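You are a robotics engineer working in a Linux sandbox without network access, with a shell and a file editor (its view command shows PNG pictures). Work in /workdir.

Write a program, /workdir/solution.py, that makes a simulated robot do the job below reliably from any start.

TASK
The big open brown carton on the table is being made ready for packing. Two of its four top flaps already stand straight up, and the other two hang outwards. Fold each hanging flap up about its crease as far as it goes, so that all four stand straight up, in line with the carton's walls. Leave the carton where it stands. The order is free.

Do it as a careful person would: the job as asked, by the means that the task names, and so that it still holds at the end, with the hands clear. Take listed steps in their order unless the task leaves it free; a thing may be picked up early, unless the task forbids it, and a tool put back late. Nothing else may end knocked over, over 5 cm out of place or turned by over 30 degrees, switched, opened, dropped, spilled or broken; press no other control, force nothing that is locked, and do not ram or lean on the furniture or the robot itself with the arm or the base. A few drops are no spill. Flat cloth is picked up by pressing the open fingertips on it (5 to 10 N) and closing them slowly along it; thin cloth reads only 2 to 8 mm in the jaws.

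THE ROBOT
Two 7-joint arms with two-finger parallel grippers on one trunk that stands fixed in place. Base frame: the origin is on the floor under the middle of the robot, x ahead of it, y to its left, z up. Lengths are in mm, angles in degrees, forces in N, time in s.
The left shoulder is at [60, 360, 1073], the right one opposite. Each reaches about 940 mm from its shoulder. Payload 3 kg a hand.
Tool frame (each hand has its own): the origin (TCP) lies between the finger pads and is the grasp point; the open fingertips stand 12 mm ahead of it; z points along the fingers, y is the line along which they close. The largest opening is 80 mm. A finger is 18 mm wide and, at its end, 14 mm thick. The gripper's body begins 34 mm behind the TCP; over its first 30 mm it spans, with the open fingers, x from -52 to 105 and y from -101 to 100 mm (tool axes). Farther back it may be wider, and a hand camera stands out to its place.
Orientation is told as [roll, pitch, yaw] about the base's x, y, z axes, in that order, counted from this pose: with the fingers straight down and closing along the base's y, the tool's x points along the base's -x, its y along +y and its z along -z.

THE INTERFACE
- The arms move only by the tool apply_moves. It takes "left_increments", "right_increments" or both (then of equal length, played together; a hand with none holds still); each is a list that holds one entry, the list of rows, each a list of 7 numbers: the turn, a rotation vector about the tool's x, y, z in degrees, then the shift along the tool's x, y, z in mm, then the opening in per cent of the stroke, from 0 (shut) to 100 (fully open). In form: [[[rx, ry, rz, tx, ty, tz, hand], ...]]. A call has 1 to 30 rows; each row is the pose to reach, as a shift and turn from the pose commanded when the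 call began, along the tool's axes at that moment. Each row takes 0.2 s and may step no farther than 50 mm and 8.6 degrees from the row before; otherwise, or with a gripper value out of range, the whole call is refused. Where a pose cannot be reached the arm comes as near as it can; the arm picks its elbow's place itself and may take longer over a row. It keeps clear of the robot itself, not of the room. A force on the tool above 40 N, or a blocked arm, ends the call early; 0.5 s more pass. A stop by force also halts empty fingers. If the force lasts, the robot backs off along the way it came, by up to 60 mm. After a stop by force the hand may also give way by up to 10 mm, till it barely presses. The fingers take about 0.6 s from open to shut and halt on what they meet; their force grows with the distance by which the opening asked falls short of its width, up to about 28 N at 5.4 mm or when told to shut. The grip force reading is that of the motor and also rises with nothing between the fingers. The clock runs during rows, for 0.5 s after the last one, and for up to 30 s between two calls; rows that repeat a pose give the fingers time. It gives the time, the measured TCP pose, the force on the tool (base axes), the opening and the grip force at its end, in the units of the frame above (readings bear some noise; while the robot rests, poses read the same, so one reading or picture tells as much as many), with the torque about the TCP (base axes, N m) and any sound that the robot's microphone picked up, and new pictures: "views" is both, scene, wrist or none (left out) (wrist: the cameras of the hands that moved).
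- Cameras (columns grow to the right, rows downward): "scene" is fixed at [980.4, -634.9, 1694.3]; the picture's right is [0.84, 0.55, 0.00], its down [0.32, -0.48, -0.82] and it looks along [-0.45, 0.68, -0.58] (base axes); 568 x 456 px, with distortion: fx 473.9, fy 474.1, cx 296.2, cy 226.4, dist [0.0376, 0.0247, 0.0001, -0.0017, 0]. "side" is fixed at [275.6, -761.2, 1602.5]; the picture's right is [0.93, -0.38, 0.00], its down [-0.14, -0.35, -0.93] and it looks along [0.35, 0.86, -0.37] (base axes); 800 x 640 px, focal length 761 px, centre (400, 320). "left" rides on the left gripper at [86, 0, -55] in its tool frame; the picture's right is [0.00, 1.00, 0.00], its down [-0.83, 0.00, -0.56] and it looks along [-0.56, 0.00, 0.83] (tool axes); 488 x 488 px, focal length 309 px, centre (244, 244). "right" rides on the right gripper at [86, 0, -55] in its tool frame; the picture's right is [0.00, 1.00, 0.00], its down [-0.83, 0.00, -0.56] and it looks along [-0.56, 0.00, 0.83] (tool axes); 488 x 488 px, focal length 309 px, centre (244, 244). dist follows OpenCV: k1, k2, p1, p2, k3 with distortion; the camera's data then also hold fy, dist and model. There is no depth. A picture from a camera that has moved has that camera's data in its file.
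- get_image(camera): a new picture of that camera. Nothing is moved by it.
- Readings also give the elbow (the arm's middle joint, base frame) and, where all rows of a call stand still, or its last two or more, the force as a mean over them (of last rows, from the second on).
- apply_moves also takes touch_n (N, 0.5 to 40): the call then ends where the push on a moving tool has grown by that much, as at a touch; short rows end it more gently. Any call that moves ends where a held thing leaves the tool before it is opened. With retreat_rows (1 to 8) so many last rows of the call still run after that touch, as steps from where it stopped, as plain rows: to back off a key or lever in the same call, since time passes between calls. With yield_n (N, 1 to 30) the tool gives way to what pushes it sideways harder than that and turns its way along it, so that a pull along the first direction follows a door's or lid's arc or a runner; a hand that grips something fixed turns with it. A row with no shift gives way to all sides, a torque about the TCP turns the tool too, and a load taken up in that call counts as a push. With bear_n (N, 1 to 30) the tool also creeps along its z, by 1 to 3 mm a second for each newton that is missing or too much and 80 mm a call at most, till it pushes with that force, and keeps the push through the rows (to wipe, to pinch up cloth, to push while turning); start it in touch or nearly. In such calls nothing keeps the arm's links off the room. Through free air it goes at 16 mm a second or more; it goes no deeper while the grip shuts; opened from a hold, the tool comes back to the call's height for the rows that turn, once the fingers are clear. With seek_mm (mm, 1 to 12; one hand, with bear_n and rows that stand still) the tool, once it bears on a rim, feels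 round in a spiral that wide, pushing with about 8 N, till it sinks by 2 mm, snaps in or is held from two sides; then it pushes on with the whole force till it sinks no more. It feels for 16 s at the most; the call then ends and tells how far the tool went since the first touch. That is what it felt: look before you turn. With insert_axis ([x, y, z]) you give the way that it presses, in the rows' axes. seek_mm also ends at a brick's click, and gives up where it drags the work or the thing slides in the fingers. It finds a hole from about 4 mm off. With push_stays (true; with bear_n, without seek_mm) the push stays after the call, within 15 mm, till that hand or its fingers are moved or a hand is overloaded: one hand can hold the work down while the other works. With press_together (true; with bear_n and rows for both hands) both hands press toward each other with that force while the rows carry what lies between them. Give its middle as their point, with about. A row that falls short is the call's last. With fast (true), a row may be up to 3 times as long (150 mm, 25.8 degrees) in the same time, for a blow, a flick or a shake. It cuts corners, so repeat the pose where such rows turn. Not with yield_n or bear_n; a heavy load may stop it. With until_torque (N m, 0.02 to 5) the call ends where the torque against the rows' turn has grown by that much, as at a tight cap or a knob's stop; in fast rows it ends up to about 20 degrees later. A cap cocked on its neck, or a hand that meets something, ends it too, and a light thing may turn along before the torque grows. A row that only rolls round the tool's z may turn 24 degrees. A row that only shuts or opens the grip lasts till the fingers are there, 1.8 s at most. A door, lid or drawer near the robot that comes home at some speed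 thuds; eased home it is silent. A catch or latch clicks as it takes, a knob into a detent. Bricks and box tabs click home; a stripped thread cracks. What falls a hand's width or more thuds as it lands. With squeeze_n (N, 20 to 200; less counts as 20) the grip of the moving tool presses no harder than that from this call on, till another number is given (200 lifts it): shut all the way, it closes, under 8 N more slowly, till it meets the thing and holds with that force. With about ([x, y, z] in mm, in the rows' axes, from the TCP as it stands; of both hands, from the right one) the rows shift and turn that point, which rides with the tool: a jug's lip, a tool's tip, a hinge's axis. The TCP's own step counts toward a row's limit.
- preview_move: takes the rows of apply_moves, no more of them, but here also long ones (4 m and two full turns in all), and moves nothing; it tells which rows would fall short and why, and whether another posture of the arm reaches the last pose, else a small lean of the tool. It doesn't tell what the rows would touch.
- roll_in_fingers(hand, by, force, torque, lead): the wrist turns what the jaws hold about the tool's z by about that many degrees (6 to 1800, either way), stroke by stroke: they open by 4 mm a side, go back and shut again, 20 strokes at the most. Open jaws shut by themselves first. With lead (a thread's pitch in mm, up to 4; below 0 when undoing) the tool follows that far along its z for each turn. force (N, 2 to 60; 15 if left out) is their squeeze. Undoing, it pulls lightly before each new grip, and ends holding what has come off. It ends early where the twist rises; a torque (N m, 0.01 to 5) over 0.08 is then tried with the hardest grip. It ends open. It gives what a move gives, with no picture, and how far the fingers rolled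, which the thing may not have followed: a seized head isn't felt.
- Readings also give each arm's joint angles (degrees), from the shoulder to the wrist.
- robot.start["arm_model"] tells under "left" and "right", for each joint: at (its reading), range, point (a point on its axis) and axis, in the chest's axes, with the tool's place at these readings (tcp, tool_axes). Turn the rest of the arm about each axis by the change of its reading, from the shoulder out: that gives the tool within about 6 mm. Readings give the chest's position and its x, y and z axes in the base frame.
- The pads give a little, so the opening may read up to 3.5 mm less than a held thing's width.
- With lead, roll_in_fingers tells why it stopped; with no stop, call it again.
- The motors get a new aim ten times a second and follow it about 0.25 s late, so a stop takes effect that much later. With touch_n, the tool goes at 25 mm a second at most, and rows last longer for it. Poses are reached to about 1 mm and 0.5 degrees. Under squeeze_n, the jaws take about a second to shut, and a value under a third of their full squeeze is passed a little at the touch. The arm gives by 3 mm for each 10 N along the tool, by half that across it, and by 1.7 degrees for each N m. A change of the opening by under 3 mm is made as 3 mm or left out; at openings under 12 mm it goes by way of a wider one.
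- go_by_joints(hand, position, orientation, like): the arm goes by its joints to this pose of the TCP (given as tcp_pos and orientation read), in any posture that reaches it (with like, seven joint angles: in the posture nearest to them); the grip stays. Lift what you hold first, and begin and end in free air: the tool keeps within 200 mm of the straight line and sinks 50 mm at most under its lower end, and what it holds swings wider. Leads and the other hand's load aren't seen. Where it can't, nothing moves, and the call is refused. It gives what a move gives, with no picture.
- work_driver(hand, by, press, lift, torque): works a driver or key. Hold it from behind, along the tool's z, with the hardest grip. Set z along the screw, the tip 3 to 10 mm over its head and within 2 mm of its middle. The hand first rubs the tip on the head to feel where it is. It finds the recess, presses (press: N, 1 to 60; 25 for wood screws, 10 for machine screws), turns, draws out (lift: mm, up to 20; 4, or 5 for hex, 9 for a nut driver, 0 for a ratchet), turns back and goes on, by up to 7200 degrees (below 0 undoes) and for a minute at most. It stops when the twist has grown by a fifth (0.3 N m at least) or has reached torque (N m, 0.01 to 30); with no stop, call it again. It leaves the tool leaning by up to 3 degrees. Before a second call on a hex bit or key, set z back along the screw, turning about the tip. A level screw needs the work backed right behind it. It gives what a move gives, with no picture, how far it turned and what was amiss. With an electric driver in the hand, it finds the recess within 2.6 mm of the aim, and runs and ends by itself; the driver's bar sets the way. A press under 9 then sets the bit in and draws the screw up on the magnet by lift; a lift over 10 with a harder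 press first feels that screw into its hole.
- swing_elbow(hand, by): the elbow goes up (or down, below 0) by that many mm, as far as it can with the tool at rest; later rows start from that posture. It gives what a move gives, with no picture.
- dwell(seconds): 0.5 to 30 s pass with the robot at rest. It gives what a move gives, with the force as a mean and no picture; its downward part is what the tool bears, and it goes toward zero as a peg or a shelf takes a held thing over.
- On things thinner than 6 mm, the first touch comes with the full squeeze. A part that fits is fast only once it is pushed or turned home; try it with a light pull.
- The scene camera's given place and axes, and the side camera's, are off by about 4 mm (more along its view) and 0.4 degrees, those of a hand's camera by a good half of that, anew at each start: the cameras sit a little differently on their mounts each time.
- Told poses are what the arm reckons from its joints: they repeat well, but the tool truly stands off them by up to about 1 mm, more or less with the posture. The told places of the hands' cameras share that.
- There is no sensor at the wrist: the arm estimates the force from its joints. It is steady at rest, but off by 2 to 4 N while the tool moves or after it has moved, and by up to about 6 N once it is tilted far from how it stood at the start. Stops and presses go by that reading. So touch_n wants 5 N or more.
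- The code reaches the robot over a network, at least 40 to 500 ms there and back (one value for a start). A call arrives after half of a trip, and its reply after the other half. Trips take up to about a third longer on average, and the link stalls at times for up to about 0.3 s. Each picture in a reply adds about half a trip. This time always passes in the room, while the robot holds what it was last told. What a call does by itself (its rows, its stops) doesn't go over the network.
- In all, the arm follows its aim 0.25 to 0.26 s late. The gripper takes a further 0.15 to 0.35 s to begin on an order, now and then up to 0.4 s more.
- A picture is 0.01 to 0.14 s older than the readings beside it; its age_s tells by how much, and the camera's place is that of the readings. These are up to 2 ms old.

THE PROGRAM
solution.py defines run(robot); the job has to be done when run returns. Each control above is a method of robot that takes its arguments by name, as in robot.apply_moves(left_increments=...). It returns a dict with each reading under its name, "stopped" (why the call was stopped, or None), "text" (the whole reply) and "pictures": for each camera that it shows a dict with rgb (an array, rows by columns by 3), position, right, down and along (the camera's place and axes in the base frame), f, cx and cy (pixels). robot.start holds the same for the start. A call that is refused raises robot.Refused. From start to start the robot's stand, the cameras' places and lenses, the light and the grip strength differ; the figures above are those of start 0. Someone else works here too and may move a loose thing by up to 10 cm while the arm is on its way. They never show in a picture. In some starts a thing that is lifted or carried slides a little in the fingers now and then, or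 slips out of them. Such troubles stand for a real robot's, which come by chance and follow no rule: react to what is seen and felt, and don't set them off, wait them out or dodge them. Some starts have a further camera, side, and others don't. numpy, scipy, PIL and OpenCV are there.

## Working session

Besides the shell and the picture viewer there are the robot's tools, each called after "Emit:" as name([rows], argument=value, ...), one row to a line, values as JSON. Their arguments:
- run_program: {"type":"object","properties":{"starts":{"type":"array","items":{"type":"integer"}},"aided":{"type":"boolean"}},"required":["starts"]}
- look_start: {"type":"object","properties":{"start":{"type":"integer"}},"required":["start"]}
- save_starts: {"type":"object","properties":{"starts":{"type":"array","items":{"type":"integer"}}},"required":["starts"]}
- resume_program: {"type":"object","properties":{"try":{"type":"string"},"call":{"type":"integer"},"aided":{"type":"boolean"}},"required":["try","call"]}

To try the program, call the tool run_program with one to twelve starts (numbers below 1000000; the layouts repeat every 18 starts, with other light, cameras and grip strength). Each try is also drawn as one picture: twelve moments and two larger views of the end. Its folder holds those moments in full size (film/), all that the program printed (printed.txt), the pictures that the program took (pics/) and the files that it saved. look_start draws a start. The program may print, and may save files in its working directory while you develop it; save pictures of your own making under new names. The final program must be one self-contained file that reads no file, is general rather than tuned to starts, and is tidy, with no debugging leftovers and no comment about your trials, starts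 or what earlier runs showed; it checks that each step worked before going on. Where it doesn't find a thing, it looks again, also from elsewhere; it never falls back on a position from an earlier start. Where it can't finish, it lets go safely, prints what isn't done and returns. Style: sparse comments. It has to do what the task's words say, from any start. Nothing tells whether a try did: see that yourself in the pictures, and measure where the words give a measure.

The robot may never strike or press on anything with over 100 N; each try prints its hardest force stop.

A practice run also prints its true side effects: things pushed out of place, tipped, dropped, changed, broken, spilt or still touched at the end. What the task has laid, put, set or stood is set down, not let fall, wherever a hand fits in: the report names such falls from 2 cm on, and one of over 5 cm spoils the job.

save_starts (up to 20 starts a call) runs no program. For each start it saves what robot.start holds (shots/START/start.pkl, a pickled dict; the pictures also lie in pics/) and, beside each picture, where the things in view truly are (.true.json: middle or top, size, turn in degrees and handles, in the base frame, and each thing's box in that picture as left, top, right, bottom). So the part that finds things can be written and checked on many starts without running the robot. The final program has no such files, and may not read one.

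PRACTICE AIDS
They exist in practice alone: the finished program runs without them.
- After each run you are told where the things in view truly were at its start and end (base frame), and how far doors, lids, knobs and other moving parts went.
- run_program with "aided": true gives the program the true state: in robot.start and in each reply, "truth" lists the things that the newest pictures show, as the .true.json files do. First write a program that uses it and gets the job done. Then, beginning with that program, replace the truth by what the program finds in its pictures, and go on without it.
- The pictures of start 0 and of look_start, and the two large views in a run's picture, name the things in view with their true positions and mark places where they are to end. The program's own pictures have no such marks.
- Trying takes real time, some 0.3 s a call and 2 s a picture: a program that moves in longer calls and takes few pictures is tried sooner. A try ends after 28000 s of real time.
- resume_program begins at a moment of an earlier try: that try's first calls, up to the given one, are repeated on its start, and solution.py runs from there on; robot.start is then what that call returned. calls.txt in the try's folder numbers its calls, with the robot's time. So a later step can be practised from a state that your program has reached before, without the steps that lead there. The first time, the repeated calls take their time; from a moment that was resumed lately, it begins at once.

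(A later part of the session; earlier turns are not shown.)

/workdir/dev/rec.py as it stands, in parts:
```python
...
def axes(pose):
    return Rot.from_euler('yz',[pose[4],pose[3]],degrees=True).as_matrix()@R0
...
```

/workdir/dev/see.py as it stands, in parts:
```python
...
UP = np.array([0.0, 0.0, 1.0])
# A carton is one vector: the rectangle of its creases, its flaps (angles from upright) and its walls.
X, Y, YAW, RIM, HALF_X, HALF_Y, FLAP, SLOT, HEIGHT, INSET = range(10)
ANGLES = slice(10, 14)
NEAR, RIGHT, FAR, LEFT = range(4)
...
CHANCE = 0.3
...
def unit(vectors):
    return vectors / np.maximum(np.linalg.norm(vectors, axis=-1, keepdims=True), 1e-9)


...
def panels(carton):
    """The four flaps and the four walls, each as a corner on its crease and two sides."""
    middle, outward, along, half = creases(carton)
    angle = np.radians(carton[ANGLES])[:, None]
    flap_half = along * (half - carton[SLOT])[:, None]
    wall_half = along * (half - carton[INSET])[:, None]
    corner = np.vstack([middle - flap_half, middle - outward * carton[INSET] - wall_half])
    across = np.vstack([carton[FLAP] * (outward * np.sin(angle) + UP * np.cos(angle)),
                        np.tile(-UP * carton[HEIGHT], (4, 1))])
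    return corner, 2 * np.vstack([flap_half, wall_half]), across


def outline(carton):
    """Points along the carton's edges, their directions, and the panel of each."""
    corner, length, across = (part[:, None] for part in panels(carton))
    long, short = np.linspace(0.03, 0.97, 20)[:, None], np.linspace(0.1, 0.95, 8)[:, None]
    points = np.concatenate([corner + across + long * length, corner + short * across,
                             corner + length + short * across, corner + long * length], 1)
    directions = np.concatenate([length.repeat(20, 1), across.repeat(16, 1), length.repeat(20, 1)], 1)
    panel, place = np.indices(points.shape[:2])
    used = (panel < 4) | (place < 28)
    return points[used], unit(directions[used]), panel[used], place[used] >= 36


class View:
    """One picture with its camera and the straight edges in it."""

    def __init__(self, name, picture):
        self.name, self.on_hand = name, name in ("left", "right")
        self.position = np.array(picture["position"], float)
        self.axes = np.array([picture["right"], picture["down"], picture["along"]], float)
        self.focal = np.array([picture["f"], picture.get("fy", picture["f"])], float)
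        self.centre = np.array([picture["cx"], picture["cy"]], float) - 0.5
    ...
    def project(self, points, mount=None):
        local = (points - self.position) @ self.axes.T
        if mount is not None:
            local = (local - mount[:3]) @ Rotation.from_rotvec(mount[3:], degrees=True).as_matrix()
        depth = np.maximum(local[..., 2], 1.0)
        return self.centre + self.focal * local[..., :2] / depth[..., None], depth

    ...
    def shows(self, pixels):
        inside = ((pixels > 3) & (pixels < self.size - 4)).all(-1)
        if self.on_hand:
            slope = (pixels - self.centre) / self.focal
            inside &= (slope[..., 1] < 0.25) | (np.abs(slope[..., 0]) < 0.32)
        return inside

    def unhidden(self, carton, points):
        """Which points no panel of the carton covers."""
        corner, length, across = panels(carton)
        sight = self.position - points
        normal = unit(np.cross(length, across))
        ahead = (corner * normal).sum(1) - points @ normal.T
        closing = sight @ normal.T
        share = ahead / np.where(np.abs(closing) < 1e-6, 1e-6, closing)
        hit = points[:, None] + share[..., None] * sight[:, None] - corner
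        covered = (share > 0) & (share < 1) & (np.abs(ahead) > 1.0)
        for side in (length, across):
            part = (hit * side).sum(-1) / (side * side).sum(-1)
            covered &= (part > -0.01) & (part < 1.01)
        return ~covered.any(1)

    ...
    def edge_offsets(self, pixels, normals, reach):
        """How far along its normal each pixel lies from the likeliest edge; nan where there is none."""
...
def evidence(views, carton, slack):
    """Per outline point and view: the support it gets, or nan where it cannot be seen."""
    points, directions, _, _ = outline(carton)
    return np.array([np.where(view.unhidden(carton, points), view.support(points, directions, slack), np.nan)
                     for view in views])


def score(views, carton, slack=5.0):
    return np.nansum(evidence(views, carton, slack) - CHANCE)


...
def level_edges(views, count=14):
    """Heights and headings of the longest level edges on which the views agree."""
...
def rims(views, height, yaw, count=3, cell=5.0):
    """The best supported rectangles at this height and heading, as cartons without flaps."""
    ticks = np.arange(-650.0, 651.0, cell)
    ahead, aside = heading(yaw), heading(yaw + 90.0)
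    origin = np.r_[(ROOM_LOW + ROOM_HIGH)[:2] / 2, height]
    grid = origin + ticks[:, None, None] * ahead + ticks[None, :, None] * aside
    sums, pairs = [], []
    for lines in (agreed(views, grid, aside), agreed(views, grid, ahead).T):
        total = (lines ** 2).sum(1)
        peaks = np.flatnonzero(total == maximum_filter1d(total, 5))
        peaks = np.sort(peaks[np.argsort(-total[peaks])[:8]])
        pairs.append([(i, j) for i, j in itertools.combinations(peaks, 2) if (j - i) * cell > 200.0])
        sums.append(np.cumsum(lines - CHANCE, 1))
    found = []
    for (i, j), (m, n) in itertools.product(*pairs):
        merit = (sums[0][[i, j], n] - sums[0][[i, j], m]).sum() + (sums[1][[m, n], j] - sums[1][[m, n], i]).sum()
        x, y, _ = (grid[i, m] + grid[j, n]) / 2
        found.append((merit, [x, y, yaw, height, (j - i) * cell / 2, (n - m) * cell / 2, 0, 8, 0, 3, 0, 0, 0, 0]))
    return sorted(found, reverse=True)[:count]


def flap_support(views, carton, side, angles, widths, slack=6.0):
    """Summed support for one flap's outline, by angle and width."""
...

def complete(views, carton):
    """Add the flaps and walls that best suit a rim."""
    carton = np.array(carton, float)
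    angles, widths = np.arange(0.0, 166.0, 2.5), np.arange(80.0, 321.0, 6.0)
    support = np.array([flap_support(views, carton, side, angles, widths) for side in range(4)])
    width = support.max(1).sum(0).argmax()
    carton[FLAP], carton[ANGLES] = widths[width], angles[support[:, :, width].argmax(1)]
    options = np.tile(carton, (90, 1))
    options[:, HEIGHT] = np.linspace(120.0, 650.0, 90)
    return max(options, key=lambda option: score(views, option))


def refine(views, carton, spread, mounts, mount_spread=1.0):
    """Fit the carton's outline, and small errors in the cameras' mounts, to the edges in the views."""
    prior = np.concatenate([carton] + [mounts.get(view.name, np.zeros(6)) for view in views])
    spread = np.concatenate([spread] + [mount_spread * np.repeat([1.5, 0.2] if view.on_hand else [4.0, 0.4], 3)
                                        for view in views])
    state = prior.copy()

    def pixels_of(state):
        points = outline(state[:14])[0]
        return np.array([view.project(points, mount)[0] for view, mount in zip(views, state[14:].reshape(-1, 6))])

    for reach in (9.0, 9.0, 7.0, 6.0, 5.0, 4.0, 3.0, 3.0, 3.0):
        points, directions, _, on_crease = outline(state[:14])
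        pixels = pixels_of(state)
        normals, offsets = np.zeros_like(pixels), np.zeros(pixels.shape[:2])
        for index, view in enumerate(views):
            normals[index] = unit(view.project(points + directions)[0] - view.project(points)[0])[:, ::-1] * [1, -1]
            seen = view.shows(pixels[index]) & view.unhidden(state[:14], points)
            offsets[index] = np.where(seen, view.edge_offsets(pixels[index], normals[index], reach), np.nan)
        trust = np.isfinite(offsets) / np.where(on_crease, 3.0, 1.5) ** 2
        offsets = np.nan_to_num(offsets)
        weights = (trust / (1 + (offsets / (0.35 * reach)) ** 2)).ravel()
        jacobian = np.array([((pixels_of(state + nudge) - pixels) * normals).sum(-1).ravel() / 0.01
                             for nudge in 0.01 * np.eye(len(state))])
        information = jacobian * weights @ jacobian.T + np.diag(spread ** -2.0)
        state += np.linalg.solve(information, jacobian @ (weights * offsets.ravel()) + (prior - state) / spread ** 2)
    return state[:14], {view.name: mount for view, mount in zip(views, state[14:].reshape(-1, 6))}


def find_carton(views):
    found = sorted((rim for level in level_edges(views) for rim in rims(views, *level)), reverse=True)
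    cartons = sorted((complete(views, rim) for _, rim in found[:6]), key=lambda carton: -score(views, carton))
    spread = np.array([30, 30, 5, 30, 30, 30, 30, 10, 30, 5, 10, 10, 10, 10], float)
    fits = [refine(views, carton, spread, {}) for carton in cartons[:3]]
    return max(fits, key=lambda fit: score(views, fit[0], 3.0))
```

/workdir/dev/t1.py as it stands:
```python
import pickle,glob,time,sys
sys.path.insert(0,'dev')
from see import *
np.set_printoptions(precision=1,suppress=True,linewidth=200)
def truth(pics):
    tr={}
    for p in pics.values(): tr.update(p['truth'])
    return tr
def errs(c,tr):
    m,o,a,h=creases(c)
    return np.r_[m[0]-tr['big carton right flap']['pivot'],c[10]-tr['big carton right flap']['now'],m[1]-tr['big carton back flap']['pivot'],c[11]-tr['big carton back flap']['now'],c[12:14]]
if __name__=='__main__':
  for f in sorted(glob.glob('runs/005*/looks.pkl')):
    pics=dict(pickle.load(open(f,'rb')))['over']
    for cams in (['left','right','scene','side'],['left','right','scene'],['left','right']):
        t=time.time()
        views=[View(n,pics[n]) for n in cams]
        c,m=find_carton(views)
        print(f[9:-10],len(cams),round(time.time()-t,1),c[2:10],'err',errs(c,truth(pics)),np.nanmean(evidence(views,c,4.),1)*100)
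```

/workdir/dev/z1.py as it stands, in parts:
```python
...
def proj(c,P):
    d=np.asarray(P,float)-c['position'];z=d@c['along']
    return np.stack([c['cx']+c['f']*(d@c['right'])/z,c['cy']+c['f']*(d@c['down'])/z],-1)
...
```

View /workdir/dev/v.png

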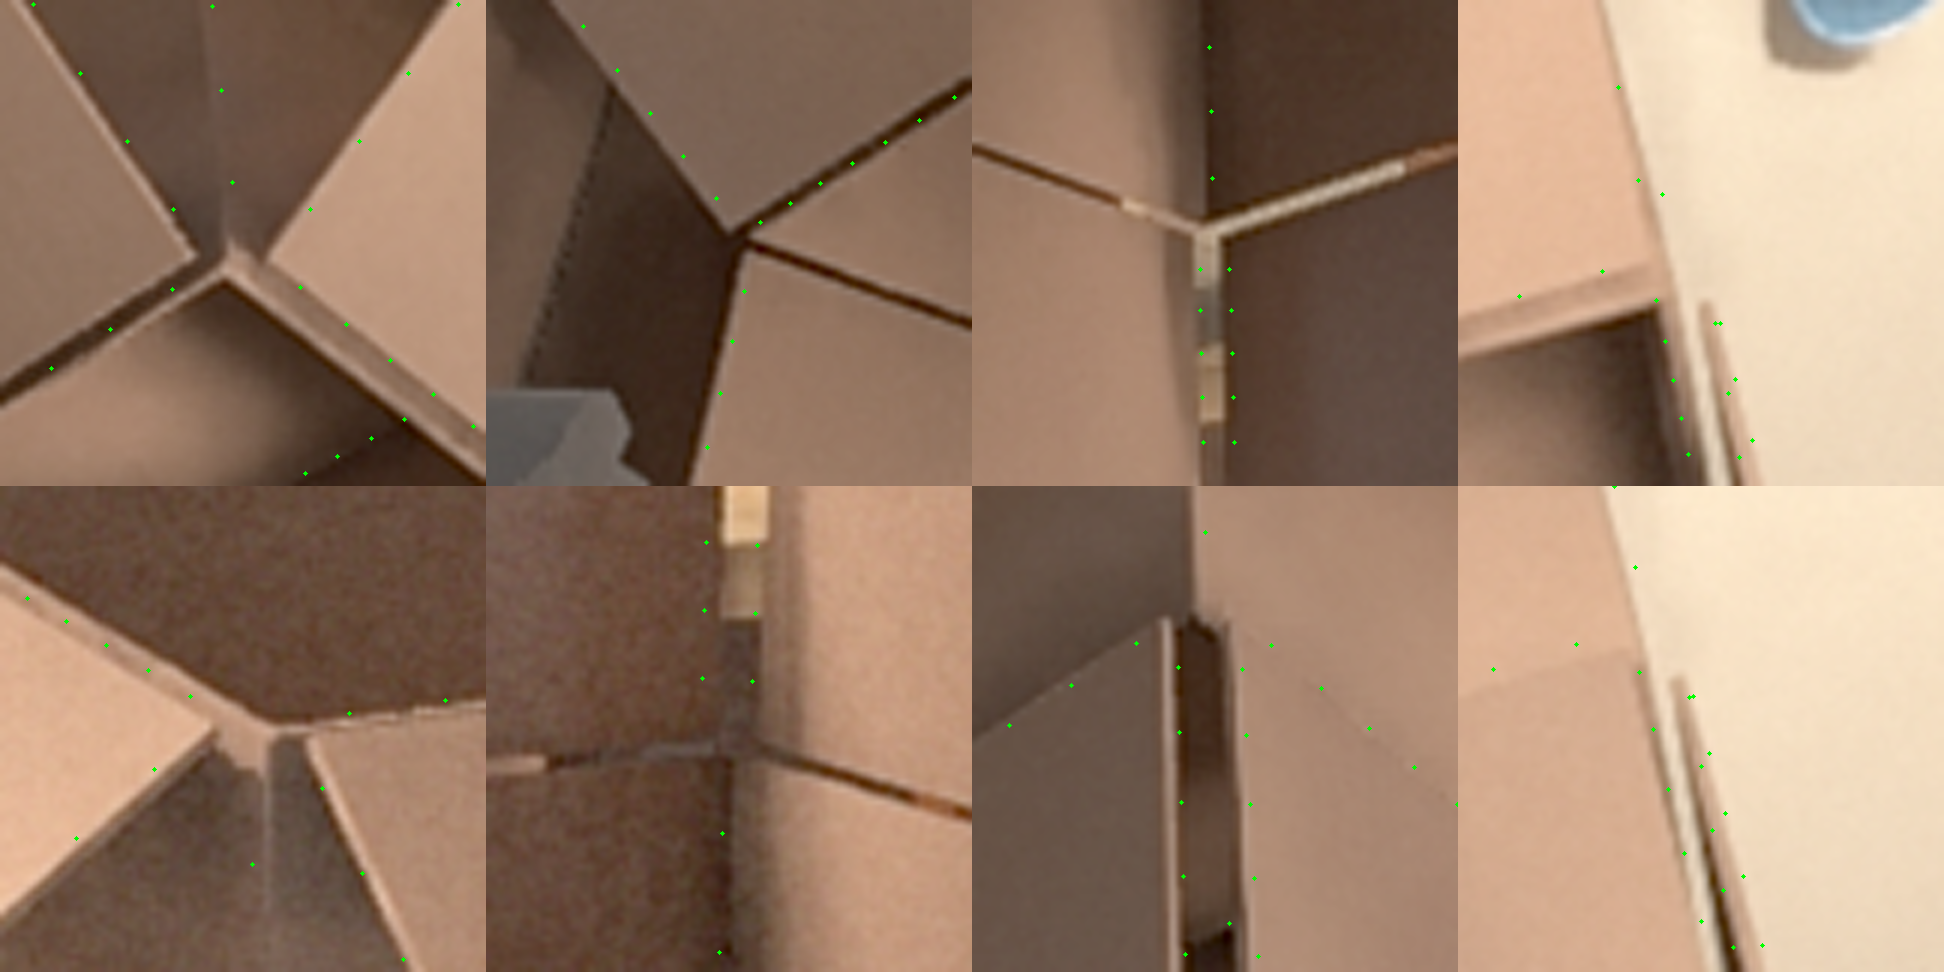

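```bash
cd /workdir; python3 - <<'E'
s=open('dev/see.py').read()
s=s.replace("""X, Y, YAW, RIM, HALF_X, HALF_Y, FLAP, SLOT, HEIGHT, INSET = range(10)
ANGLES = slice(10, 14)""","""X, Y, YAW, RIM, HALF_X, HALF_Y, FLAP, SLOT, HEIGHT, INSET, DROP = range(11)
ANGLES, SIZE = slice(11, 15), 15""")
s=s.replace("middle - outward * carton[INSET] - wall_half]","middle - outward * carton[INSET] - UP * carton[DROP] - wall_half]")
a=s.index("def outline(carton)");b=s.index("class View")
s=s[:a]+'''def outline(carton):
    """Points along the carton's edges, their directions, and which of them lie at a crease."""
    corner, length, across = (part[:, None] for part in panels(carton))
    long, short = np.linspace(0.04, 0.96, 16)[:, None], np.linspace(0.1, 0.95, 8)[:, None]
    points = np.concatenate([corner + long * length, corner + across + long * length,
                             corner + short * across, corner + length + short * across], 1)
    directions = np.concatenate([length.repeat(32, 1), across.repeat(16, 1)], 1)
    panel, place = np.indices(points.shape[:2])
    used = (panel < 4) | (place < 40)
    return points[used], unit(directions[used]), place[used] < 16


'''+s[b:]
s=s.replace("points, directions, _, _ = outline(carton)","points, directions, _ = outline(carton)")
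s=s.replace("points, directions, _, on_crease =","points, directions, on_crease =")
s=s.replace("(part > -0.01) & (part < 1.01)","(part > 0) & (part < 1)")
s=s.replace("state[:14]","state[:SIZE]").replace("state[14:]","state[SIZE:]")
s=s.replace("0, 8, 0, 3, 0, 0, 0, 0]","0, 8, 0, 4, 2, 0, 0, 0, 0]")
a=s.index("def complete(");b=s.index("def refine")
s=s[:a]+'''def best_value(views, carton, index, values, slack=5.0):
    """The carton with one of its numbers set to the best supported of these values."""
    options = np.tile(carton, (len(values), 1))
    options[:, index] = values
    return max(options, key=lambda option: score(views, option, slack))


def best_angles(views, carton, sides=range(4)):
    for side in sides:
        carton = best_value(views, carton, ANGLES.start + side, np.arange(0.0, 171.0, 2.0))
    return carton


def complete(views, rim):
    """Add the flaps and walls that best suit a rim."""
    carton = np.array(rim, float)
    angles, widths = np.arange(0.0, 166.0, 2.5), np.arange(80.0, 321.0, 6.0)
    support = np.array([flap_support(views, carton, side, angles, widths) for side in range(4)])
    width = support.max(1).sum(0).argmax()
    carton[FLAP], carton[ANGLES] = widths[width], angles[support[:, :, width].argmax(1)]
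    return best_value(views, carton, HEIGHT, np.arange(carton[FLAP], 650.0, 6.0))


'''+s[b:]
a=s.index("def find_carton(")
s=s[:a]+'''def find_carton(views):
    found = sorted((rim for level in level_edges(views) for rim in rims(views, *level)), reverse=True)
    carton = max((complete(views, rim) for _, rim in found[:6]), key=lambda carton: score(views, carton))
    spread = np.array([30, 30, 5, 30, 30, 30, 30, 10, 30, 3, 3, 10, 10, 10, 10], float)
    carton, _ = refine(views, best_angles(views, carton), spread, {})
    carton = best_value(views, carton, HEIGHT, np.arange(carton[FLAP], 650.0, 6.0))
    fits = []
    for shift in (-4.0, 0.0, 4.0, 8.0):
        guess = carton.copy()
        guess[[HALF_X, HALF_Y, SLOT, INSET]] += shift
        fits.append(refine(views, guess, spread, {}, (5,4,3,3,2,2)))
    return max(fits, key=lambda fit: match(views, *fit))


def match(views, carton, mounts):
    points, directions, _ = outline(carton)
    total = 0
    for view in views:
        pixels = view.project(points, mounts[view.name])[0]
        normals = unit(view.project(points + directions)[0] - view.project(points)[0])[:, ::-1] * [1, -1]
        seen = view.shows(pixels) & view.unhidden(carton, points)
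        total += (np.nan_to_num(np.exp(-0.5*(view.edge_offsets(pixels, normals, 2.0)/0.8)**2))[seen]-CHANCE).sum()
    return total
'''
s=s.replace("def refine(views, carton, spread, mounts, mount_spread=1.0):","def refine(views, carton, spread, mounts, reaches=(9.0, 9.0, 7.0, 6.0, 5.0, 4.0, 3.0, 3.0), mount_spread=1.0):")
s=s.replace("for reach in (9.0, 9.0, 7.0, 6.0, 5.0, 4.0, 3.0, 3.0, 3.0):","for reach in reaches:")
open('dev/see.py','w').write(s)
t=open('dev/t1.py').read()
t=t.replace("c[10]-","c[11]-").replace("c[11]-tr['big carton back","c[12]-tr['big carton back").replace("c[12:14]","c[13:15]").replace("c[2:10]","c[2:11]")
open('dev/t1.py','w').write(t)
E
python3 dev/t1.py
```

```text
start13 4 8.7 [  -0.1 1129.2  259.3  237.4  191.2   11.1  331.3   11.4   -0.2] err [ 3.   0.1 -1.8 -1.1  4.8 -0.9 -1.8 -0.8  0.1 -1.4] [68.1 69.8 88.2 86.5]
start13 3 6.9 [  -0.1 1131.7  259.4  239.3  189.1   14.3  342.1   14.4    0.9] err [ -0.6   1.7   0.7   0.5   1.4  -1.    0.7  -0.2 121.8  -1.5] [67.7 61.  83.4]
start13 2 4.5 [  -0.2 1127.2  253.1  232.2  200.7    5.2  619.9   -0.1   -0.5] err [ 18.6  -4.   -3.8  -3.4  14.   -0.   -3.8   7.5 120.5   0.9] [72.7 66.3]
start2 4 7.3 [  -0.2 1129.7  259.3  240.   191.9   12.9  331.5   10.4    1.7] err [ 0.8  0.2 -1.3  0.1  2.5 -3.5 -1.3 -0.1 -1.3 -2.1] [72.9 76.7 93.6 86.1]
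start2 3 6.1 [  -0.1 1129.3  259.9  239.9  191.1   13.2  331.2   10.6    1. ] err [  1.    0.2  -1.7  -0.    3.3  -3.2  -1.7  -0.5 121.8  -2. ] [73.5 72.8 93.5]
start2 2 3.8 [  -0.2 1129.4  260.3  240.3  190.7   13.8  330.5   11.1    0.9] err [  0.4   0.1  -1.6   0.2   3.   -3.9  -1.6  -0.4 121.9  -1.8] [73.7 73.6]
start3 4 6.8 [  -0.3 1131.   257.4  238.6  191.9   11.3  337.7    8.9   -2.1] err [ -1.1   2.1   0.   -1.   -1.8  -0.6   0.   -0.3 127.8  -0.1] [70.6 71.8 80.7 80.7]
start3 3 5.0 [  -0.1 1131.6  258.4  238.9  191.5   12.7  330.     9.4    3.1] err [ -2.9  -1.    0.6  -0.1  -1.9  -3.2   0.6  -0.2 127.5  -1.5] [79.6 75.8 78. ]
start3 2 3.9 [  -0.1 1132.5  259.2  238.6  190.7   13.1  329.5    9.6    3.5] err [ -3.2  -1.2   1.5   0.   -1.5  -3.4   1.5  -0.5 123.6  -0.1] [79.5 72.1]
start4 4 6.9 [   0.  1131.9  259.1  238.8  190.7   13.9  346.7   13.3    1.9] err [ -4.2  -0.1   0.9  -0.3  -2.   -1.9   0.9  -0.2 121.8  -1.6] [70.6 74.5 82.3 93.2]
start4 3 6.6 [   0.  1135.7  253.4  233.6  197.8    8.4  346.4    8.2    4.9] err [  1.1  -0.1   4.7  -0.   -2.5   3.3   4.7  -0.2 122.   -0. ] [71.1 72.2 82.4]
start4 2 4.5 [  -0.  1134.5  255.   235.1  195.7    9.7  348.     9.4    3.9] err [  0.2   0.6   3.5  -0.3  -1.8   2.5   3.5  -0.4 117.7 169.6] [68.6 75.8]
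start7 4 9.3 [  -0.1 1131.9  258.5  238.7  191.3   13.6  329.2   11.3    1.9] err [-0.3 -1.2  0.9 -0.5  0.8 -3.3  0.9 -0.1 -0.4 -0.2] [82.2 69.2 84.8 92.6]
start7 3 5.8 [  -0.1 1135.7  253.1  233.7  199.2    8.5  354.5    3.5   -0. ] err [  8.7   0.1   4.7  -0.9   4.5   3.1   4.7  -0.3 117.4   0.3] [80.  67.9 86. ]
start7 2 3.7 [  -0.1 1137.   254.1  234.2  196.1    8.7  347.7    9.5    4.7] err [  2.   -2.6   6.    0.5  -1.3  -0.2   6.   -0.4 117.6  -0.6] [77.7 67.3]
start9 4 7.8 [  -0.3 1131.1  257.1  237.6  196.6    7.5  338.4    5.5   -0.5] err [ 6.5  7.7  0.1 -1.4  5.5  5.8  0.1 -1.1 -4.8  2.6] [58.3 56.  73.9 88.8]
start9 3 7.0 [  -0.1 1130.   255.1  237.1  190.2   10.9  328.     6.9   -1.3] err [ -1.9  -1.8  -1.   -0.5  -4.3  -2.3  -1.   -1.4 124.8  -0.8] [68.9 61.9 80.1]
start9 2 4.9 [  -0.3 1135.3  252.6  233.9  188.8    9.8  635.1    9.2   -3.3] err [ -0.6  -8.5   4.3  -1.8  -6.3  -6.7   4.3   0.  117.7   4.4] [62.6 69. ]
```

```bash
cd /workdir; cat > dev/see.py <<'E'
import itertools
from collections import namedtuple

import cv2
import numpy as np
from scipy.ndimage import maximum_filter1d
from scipy.spatial.transform import Rotation

UP = np.array([0.0, 0.0, 1.0])

# A carton is one vector: the rectangle of its creases, its flaps and walls, and the flaps' angles from upright.
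X, Y, YAW, RIM, HALF_X, HALF_Y, FLAP, SLOT, HEIGHT, INSET = range(10)
ANGLE, SIZE = 10, 14
NEAR, RIGHT, FAR, LEFT = range(4)
SIDE_NAMES = ("near", "right", "far", "left")

ROOM_LOW, ROOM_HIGH = np.array([200.0, -700.0, 750.0]), np.array([1500.0, 700.0, 1400.0])
SLANTS = 18
CHANCE = 0.3
GRAZING = 0.12

Outline = namedtuple("Outline", "points along inward normal panel")


def heading(degrees):
    radians = np.radians(degrees)
    return np.stack([np.cos(radians), np.sin(radians), np.zeros_like(radians)], -1)


def unit(vectors):
    return vectors / np.maximum(np.linalg.norm(vectors, axis=-1, keepdims=True), 1e-9)


def creases(carton):
    """Middle, outward direction, lengthwise direction and half length of the four creases."""
    outward = heading(carton[YAW] + 180.0 + 90.0 * np.arange(4))
    middle = carton[[X, Y, RIM]] + outward * carton[[HALF_X, HALF_Y] * 2, None]
    return middle, outward, np.roll(outward, -1, 0), carton[[HALF_Y, HALF_X] * 2]


def panels(carton):
    """The four flaps and the four walls, each as a corner at its crease and two sides."""
    middle, outward, along, half = creases(carton)
    angle = np.radians(carton[ANGLE:])[:, None]
    flap_half = along * (half - carton[SLOT])[:, None]
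    wall_half = along * (half - carton[INSET])[:, None]
    corner = np.vstack([middle - flap_half, middle - outward * carton[INSET] - 3.0 * UP - wall_half])
    across = np.vstack([carton[FLAP] * (outward * np.sin(angle) + UP * np.cos(angle)),
                        np.tile(-UP * carton[HEIGHT], (4, 1))])
    return corner, 2 * np.vstack([flap_half, wall_half]), across


def outline(carton):
    """Points round the panels, with the directions along each edge, into its panel and normal to it."""
    corner, length, across = (part[:, None] for part in panels(carton))
    long, short = np.linspace(0.05, 0.95, 16)[:, None], np.linspace(0.1, 0.9, 8)[:, None]
    points = np.concatenate([corner + across + long * length, corner + short * across,
                             corner + length + short * across, corner + long * length], 1)
    along = np.concatenate([length, across, across, length], 1).repeat([16, 8, 8, 16], 1)
    inward = np.concatenate([-across, length, -length, across], 1).repeat([16, 8, 8, 16], 1)
    normal = np.cross(across, length).repeat(48, 1)
    panel, place = np.indices(points.shape[:2])
    used = (panel < 4) | (place < 32)
    return Outline(points[used], unit(along[used]), unit(inward[used]), unit(normal[used]), panel[used])


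class View:
    """One picture with its camera and the straight edges in it."""

    def __init__(self, name, picture):
        self.name, self.on_hand = name, name in ("left", "right")
        self.position = np.array(picture["position"], float)
        self.axes = np.array([picture["right"], picture["down"], picture["along"]], float)
        self.focal = np.array([picture["f"], picture.get("fy", picture["f"])], float)
        self.centre = np.array([picture["cx"], picture["cy"]], float) - 0.5
        rgb = np.asarray(picture["rgb"], np.uint8)
        self.size = np.array(rgb.shape[1::-1])
        if picture.get("dist") is not None:
            matrix = np.vstack([np.column_stack([np.diag(self.focal), self.centre]), UP])
            maps = cv2.initUndistortRectifyMap(matrix, np.array(picture["dist"], float), None, matrix,
                                               rgb.shape[1::-1], cv2.CV_32FC1)
            rgb = cv2.remap(rgb, *maps, cv2.INTER_LINEAR, borderMode=cv2.BORDER_REPLICATE)
        self.tone = np.log(cv2.GaussianBlur(rgb.astype(np.float32), (0, 0), 0.6) + 20.0)
        self.segments = self._segments()
        self.gaps = self._gaps()

    def _segments(self):
        grey = self.tone.mean(2)
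        redness = cv2.GaussianBlur(self.tone[..., 0] - self.tone[..., 1], (0, 0), 1.0)
        found = [np.zeros((0, 1, 4))]
        for layer in ((grey - np.log(20.0)) * 97.0, 80.0 + redness * 300.0):
            lines = cv2.createLineSegmentDetector(quant=1.0).detect(np.clip(layer, 0, 255).astype(np.uint8))[0]
            if lines is not None:
                found.append(lines)
        segments = np.concatenate(found).reshape(-1, 2, 2)
        return segments[np.linalg.norm(segments[:, 1] - segments[:, 0], axis=1) > 14]

    def _gaps(self):
        """For each slant, every pixel's distance from the nearest edge of that slant."""
        slant = self._slant(self.segments[:, 1] - self.segments[:, 0])
        gaps = []
        for index in range(SLANTS):
            canvas = np.full(self.size[::-1], 255, np.uint8)
            alike = np.abs((slant - index + SLANTS / 2) % SLANTS - SLANTS / 2) < 0.9
            cv2.polylines(canvas, list(np.round(self.segments[alike]).astype(np.int32)), False, 0)
            gaps.append(np.minimum(cv2.distanceTransform(canvas, cv2.DIST_L2, 3), 500.0))
        return np.array(gaps)

    @staticmethod
    def _slant(steps):
        return np.arctan2(steps[..., 1], steps[..., 0]) / np.pi * SLANTS

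    def project(self, points, mount=None):
        local = (points - self.position) @ self.axes.T
        if mount is not None:
            local = (local - mount[:3]) @ Rotation.from_rotvec(mount[3:], degrees=True).as_matrix()
        return self.centre + self.focal * local[..., :2] / np.maximum(local[..., 2:], 1.0)

    def rays(self, pixels):
        return (pixels - self.centre) / self.focal @ self.axes[:2] + self.axes[2]

    def shows(self, pixels):
        inside = ((pixels > 3) & (pixels < self.size - 4)).all(-1)
        if self.on_hand:
            slope = (pixels - self.centre) / self.focal
            inside &= (slope[..., 1] < 0.25) | (np.abs(slope[..., 0]) < 0.32)
        return inside

    def faces(self, carton, edges):
        """Which outline points are uncovered and not seen edge-on; walls count from outside only."""
        corner, length, across = panels(carton)
        sight = self.position - edges.points
        normal = unit(np.cross(length, across))
        ahead = (corner * normal).sum(1) - edges.points @ normal.T
        closing = sight @ normal.T
        share = ahead / np.where(np.abs(closing) < 1e-6, 1e-6, closing)
        covered = (share > 0) & (share < 1) & (np.abs(ahead) > 1.0)
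        for side in (length, across):
            part = (edges.points @ side.T + share * (sight @ side.T) - (corner * side).sum(1)) / (side * side).sum(1)
            covered &= (part > 0) & (part < 1)
        facing = (unit(sight) * edges.normal).sum(1)
        return ~covered.any(1) & (np.where(edges.panel < 4, np.abs(facing), facing) > GRAZING)

    def support(self, points, directions, slack):
        """From 0 to 1, how nearly an edge runs through each point in its direction; nan out of view."""
        pixels = self.project(points)
        slant = np.round(self._slant(self.project(points + directions) - pixels)).astype(int) % SLANTS
        spot = np.clip(np.round(pixels), 0, self.size - 1).astype(int)
        gap = self.gaps[slant, spot[..., 1], spot[..., 0]] * ((points - self.position) @ self.axes[2]) / self.focal[0]
        value = np.exp(-0.5 * (gap / (slack + (0.0 if self.on_hand else 4.0))) ** 2)
        return np.where(self.shows(pixels), value, np.nan)

    def borders(self, edges, pixels, reach):
        """Each point's outward direction in the picture, and how far that way its plain panel ends."""
        origin = self.project(edges.points)
        tangents = unit(self.project(edges.points + edges.along) - origin)
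        normals = tangents[:, ::-1] * [1, -1]
        normals *= np.sign(((origin - self.project(edges.points + edges.inward)) * normals).sum(1))[:, None]
        steps = np.arange(-reach - 1.0, reach + 1.1, 0.5)
        line = pixels[:, None] + steps[:, None] * normals[:, None]
        profile = np.mean([cv2.remap(self.tone, (line + shift * tangents[:, None]).astype(np.float32), None,
                                     cv2.INTER_LINEAR, borderMode=cv2.BORDER_REPLICATE)
                           for shift in np.linspace(-5.0, 5.0, 9)], 0)
        slope = np.linalg.norm(profile[:, 2:] - profile[:, :-2], axis=-1)
        before, peak, after = slope[:, :-2], slope[:, 1:-1], slope[:, 2:]
        offset = steps[2:-2] + 0.25 * (after - before) / np.maximum(2 * peak - before - after, 1e-6)
        found = (peak > np.maximum(before, after)) & (peak > THR + REL * slope.max(1, keepdims=True))
        first = np.arange(len(pixels)), found.argmax(1)
        return normals, np.where(found[first], offset[first], np.nan)

THR, REL = 0.035, 0.05

def evidence(views, carton, slack):
    """Per view and outline point: the support it gets, or nan where it cannot be seen."""
    edges = outline(carton)
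    return np.array([np.where(view.faces(carton, edges), view.support(edges.points, edges.along, slack), np.nan)
                     for view in views])


def score(views, carton, slack=5.0):
    return np.nansum(evidence(views, carton, slack) - CHANCE)


def level_edges(views, count=14):
    """Heights and headings of the longest level edges on which the views agree."""
    heights = np.arange(ROOM_LOW[2], ROOM_HIGH[2], 4.0)
    found = []
    for view in views:
        if not view.on_hand:
            continue
        others = [other for other in views if other is not view]
        for segment in view.segments[np.linalg.norm(np.diff(view.segments, axis=1)[:, 0], axis=1) > 45]:
            rays = view.rays(segment)
            if rays[:, 2].max() > -0.1:
                continue
            ends = view.position + rays * ((heights - view.position[2])[:, None] / rays[:, 2])[..., None]
            span = ends[:, 1] - ends[:, 0]
            points = ends[:, :1] + np.linspace(0, 1, 12)[:, None] * span[:, None]
            seen = sum(np.nan_to_num(other.support(points, unit(span)[:, None], 5.0)) * (1.0 if other.on_hand else 0.5)
                       for other in others).mean(1)
            merit = seen * ((ends >= ROOM_LOW - 1) & (ends <= ROOM_HIGH + 1)).all((1, 2))
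            best = merit.argmax()
            yaw = (np.degrees(np.arctan2(span[best, 1], span[best, 0])) + 45.0) % 90.0 - 45.0
            found.append((merit[best] * np.linalg.norm(span[best]), heights[best], yaw))
    levels = []
    for _, height, yaw in sorted(found, reverse=True):
        if all(abs(height - other) > 6.0 or abs(yaw - turn) > 1.5 for other, turn in levels):
            levels.append((height, yaw))
    return levels[:count]


def agreed(views, points, direction):
    """The support that at least two views give."""
    return np.sort([np.nan_to_num(view.support(points, direction, 6.0)) for view in views], 0)[-2]


def rims(views, height, yaw, count=3, cell=5.0):
    """The best supported rectangles at this height and heading, as cartons without flaps."""
    ticks = np.arange(-650.0, 651.0, cell)
    ahead, aside = heading(yaw), heading(yaw + 90.0)
    origin = np.r_[(ROOM_LOW + ROOM_HIGH)[:2] / 2, height]
    grid = origin + ticks[:, None, None] * ahead + ticks[None, :, None] * aside
    sums, pairs = [], []
    for lines in (agreed(views, grid, aside), agreed(views, grid, ahead).T):
        total = (lines ** 2).sum(1)
        peaks = np.flatnonzero(total == maximum_filter1d(total, 5))
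        peaks = np.sort(peaks[np.argsort(-total[peaks])[:8]])
        pairs.append([(i, j) for i, j in itertools.combinations(peaks, 2) if (j - i) * cell > 200.0])
        sums.append(np.cumsum(lines - CHANCE, 1))
    found = []
    for (i, j), (m, n) in itertools.product(*pairs):
        merit = (sums[0][[i, j], n] - sums[0][[i, j], m]).sum() + (sums[1][[m, n], j] - sums[1][[m, n], i]).sum()
        x, y, _ = (grid[i, m] + grid[j, n]) / 2
        found.append((merit, [x, y, yaw, height, (j - i) * cell / 2, (n - m) * cell / 2, 0, 8, 0, 4, 0, 0, 0, 0]))
    return sorted(found, reverse=True)[:count]


def flap_support(views, carton, side, angles, widths):
    """Summed support for one flap's outline, by angle and width."""
    middle, outward, along, half = (part[side] for part in creases(carton))
    radians = np.radians(angles)[:, None, None, None]
    radial = outward * np.sin(radians) + UP * np.cos(radians)
    across = radial * widths[:, None, None]
    half_edge = along * (half - carton[SLOT])
    short = np.linspace(0.15, 0.95, 8)[:, None]
    edges = [(middle + across + np.linspace(-0.95, 0.95, 16)[:, None] * half_edge, along),
             (middle + half_edge + short * across, radial), (middle - half_edge + short * across, radial)]
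    total = 0.0
    for view in views:
        sight = view.position - middle
        bearing = np.degrees(np.arctan2(sight @ outward, sight[2]))
        apart = np.radians(angles - bearing)
        seen = (np.abs(np.sin(apart)) > GRAZING) & (apart < np.pi)
        total += seen[:, None] * sum(np.nansum(view.support(*edge, 6.0) - CHANCE, -1) for edge in edges)
    return total


def best_value(views, carton, index, values):
    """The carton with one of its numbers set to the best supported of these values."""
    options = np.tile(carton, (len(values), 1))
    options[:, index] = values
    return max(options, key=lambda option: score(views, option))


def complete(views, rim):
    """Add the flaps and walls that best suit a rim."""
    carton = np.array(rim, float)
    angles, widths = np.arange(0.0, 166.0, 2.5), np.arange(80.0, 321.0, 6.0)
    support = np.array([flap_support(views, carton, side, angles, widths) for side in range(4)])
    width = support.max(1).sum(0).argmax()
    carton[FLAP], carton[ANGLE:] = widths[width], angles[support[:, :, width].argmax(1)]
    return best_value(views, carton, HEIGHT, np.arange(carton[FLAP], 600.0, 6.0))


def refine(views, carton, spread, mounts, reaches=(9, 9, 7, 6, 5, 4, 4, 3, 3)):
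    """Fit the carton's outline, and small errors in the cameras' mounts, to the borders in the views."""
    prior = np.concatenate([carton] + [mounts.get(view.name, np.zeros(6)) for view in views])
    spread = np.concatenate([spread] + [np.repeat([1.5, 0.2] if view.on_hand else [4.0, 0.4], 3)
                                        * (0.3 if view.name in mounts else 1.0) for view in views])
    state = prior.copy()

    def pixels_of(state):
        points = outline(state[:SIZE]).points
        return np.array([view.project(points, mount) for view, mount in zip(views, state[SIZE:].reshape(-1, 6))])

    for reach in reaches:
        edges, pixels = outline(state[:SIZE]), pixels_of(state)
        normals, offsets = map(np.array, zip(*(view.borders(edges, at, reach) for view, at in zip(views, pixels))))
        seen = np.array([view.shows(at) & view.faces(state[:SIZE], edges) for view, at in zip(views, pixels)])
        seen &= np.isfinite(offsets)
        offsets = np.nan_to_num(offsets)
        weights = (seen / SIG ** 2 / (1 + (offsets / (0.3 * reach)) ** 2)).ravel()
        jacobian = np.array([((pixels_of(state + nudge) - pixels) * normals).sum(-1).ravel() / 0.01
                             for nudge in 0.01 * np.eye(len(state))])
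        information = jacobian * weights @ jacobian.T + np.diag(spread ** -2.0)
        state += np.linalg.solve(information, jacobian @ (weights * offsets.ravel()) + (prior - state) / spread ** 2)
    return state[:SIZE], {view.name: mount for view, mount in zip(views, state[SIZE:].reshape(-1, 6))}

SIG=1.5
def coarse(views):
    found = sorted((rim for level in level_edges(views) for rim in rims(views, *level)), reverse=True)
    carton = max((complete(views, rim) for _, rim in found[:6]), key=lambda carton: score(views, carton))
    return carton

def fine(views, carton):
    spread = np.array([30, 30, 5, 30, 30, 30, 30, 10, 30, 3, 10, 10, 10, 10], float)
    carton, _ = refine(views, carton, spread, {})
    carton = best_value(views, carton, HEIGHT, np.arange(carton[FLAP], 600.0, 6.0))
    return refine(views, carton, spread, {})

def find_carton(views):
    return fine(views, coarse(views))
E
cat > dev/t1.py <<'E'
import pickle,glob,time,sys
sys.path.insert(0,'dev')
from see import *
np.set_printoptions(precision=1,suppress=True,linewidth=220)
def truth(pics):
    tr={}
    for p in pics.values(): tr.update(p['truth'])
    return tr
def errs(c,tr):
    m,o,a,h=creases(c)
    return np.r_[m[0]-tr['big carton right flap']['pivot'],c[10]-tr['big carton right flap']['now'],(m[1]-tr['big carton back flap']['pivot'])[:2],c[11]-tr['big carton back flap']['now'],c[12:14]]
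if __name__=='__main__':
  for f in sorted(glob.glob('runs/005*/looks.pkl')):
    pics=dict(pickle.load(open(f,'rb')))['over']
    for cams in (['left','right','scene','side'],['left','right','scene'],['left','right']):
        t=time.time()
        views=[View(n,pics[n]) for n in cams]
        c0=coarse(views)
        c,m=fine(views,c0)
        print(f[14:-10],len(cams),c0[[3,6,8,12,13]].round().astype(int),c[2:10],'err',errs(c,truth(pics)),(np.nanmean(evidence(views,c,4.),1)*100).astype(int))
E
python3 dev/t1.py
```

```text
13 4 [1134  188  554    5    2] [  -0.  1131.4  259.6  238.9  189.3   15.2  312.8   15.9] err [ 0.1 -0.3  0.4  0.1  2.7 -2.3  0.   0.9 -0.8] [78 72 93 84]
13 3 [1130  188  572   10    2] [  -0.  1132.9  257.6  238.1  189.1   14.7  529.7   12.5] err [-0.8 -0.6  1.9  0.2 -0.3 -1.8 -0.1  1.3 -0.6] [80 66 93]
13 2 [1126  194  572    2    5] [  -0.  1132.   257.8  238.8  189.7   14.9  532.3   12.8] err [-0.1  0.6  1.   0.4  0.7 -1.3 -0.9  1.1 -2.3] [78 68]
2 4 [1130  194  332    0    0] [  -0.2 1128.6  259.4  240.9  191.4   15.1  309.    10.6] err [ 0.9 -0.1 -2.4 -0.   2.6 -4.8 -0.5 -0.5 -3.5] [78 82 97 75]
2 3 [1130  194  332    0    0] [  -0.1 1129.7  259.1  239.9  190.9   14.2  304.    12.1] err [ 0.6 -0.6 -1.3  0.1  2.1 -4.1 -0.6  0.4 -2.8] [83 85 98]
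2 2 [1130  194  332    0    0] [  -0.1 1129.3  259.1  239.7  190.9   14.1  304.5   12.2] err [ 0.8 -0.4 -1.7  0.3  2.3 -3.8 -1.5  0.7 -2.7] [80 84]
3 4 [1118  194  350    5    2] [  -0.1 1131.5  258.4  239.3  190.1   14.7  300.8    9.9] err [-2.5 -0.1  0.5 -0.4 -1.6 -2.8 -0.8  0.6 -0.8] [80 78 81 94]
3 3 [1130  200  338    0    2] [  -0.1 1131.3  258.4  239.   190.2   14.2  300.1    9.5] err [-2.4 -0.6  0.3 -0.5 -1.7 -3.3 -1.1  0.7 -0.5] [81 79 76]
3 2 [1122  194  314    0    5] [  -0.1 1131.4  258.2  239.   190.5   13.7  300.6    9.2] err [-2.5 -0.6  0.4 -0.4 -1.6 -2.9 -1.6  0.6 -1.9] [81 80]
4 4 [1134  194  500    0    2] [   0.2 1131.6  258.7  239.1  190.    14.3  476.    10. ] err [-4.2 -0.3  0.6 -0.6 -1.8 -1.7 -0.5  1.1 -1.8] [83 71 96 90]
4 3 [1134  194  500    0    2] [   0.2 1131.4  258.9  239.1  190.4   14.1  475.8    9.8] err [-3.9 -0.2  0.4 -0.5 -1.3 -1.5 -0.5  0.7 -1.9] [84 71 97]
4 2 [1142  200  332   42    2] [   0.2 1130.8  259.8  239.6  189.9   14.8  476.5    9.8] err [-3.4  0.2 -0.2 -0.9  0.2 -1.5 -0.6 26.8 -2. ] [82 68]
7 4 [1126  200  344    0    0] [   0.1 1132.9  259.1  239.4  190.5   14.3  208.4    9.7] err [-1.6 -1.4  1.9 -0.2  0.8 -3.5 -0.4 -0.7 -1.8] [91 68 90 92]
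7 3 [1126  200  572    0    0] [   0.1 1132.6  259.9  239.5  190.3   14.2  466.1    9.7] err [-0.8 -1.5  1.6 -0.3  2.5 -3.5 -0.6  1.3 -1.7] [90 65 89]
7 2 [1126  200  572    0    0] [   0.  1132.7  259.   239.   190.2   13.9  466.7    9.5] err [-0.9 -2.3  1.7 -0.3  1.2 -4.2 -0.9  1.3 -1.6] [89 65]
9 4 [1130  194  332    0    0] [  -0.1 1133.3  256.9  239.4  190.    15.   325.4   11.9] err [-3.5  0.3  2.3 -0.  -4.1 -2.7 -0.5  0.3 -2.7] [74 64 92 87]
9 3 [1126  194  332    0    0] [  -0.1 1134.1  256.4  238.6  189.9   14.5  297.2   10.2] err [-3.7  0.3  3.1  0.2 -4.8 -1.9 -0.4  0.2 -2.3] [75 60 92]
9 2 [1130  194  362    2    0] [  -0.1 1131.1  258.5  240.   190.7   14.2  299.9   10.2] err [-0.5  0.5  0.1 -0.5  0.8 -2.9 -0.8  0.9 -2.8] [76 66]
```

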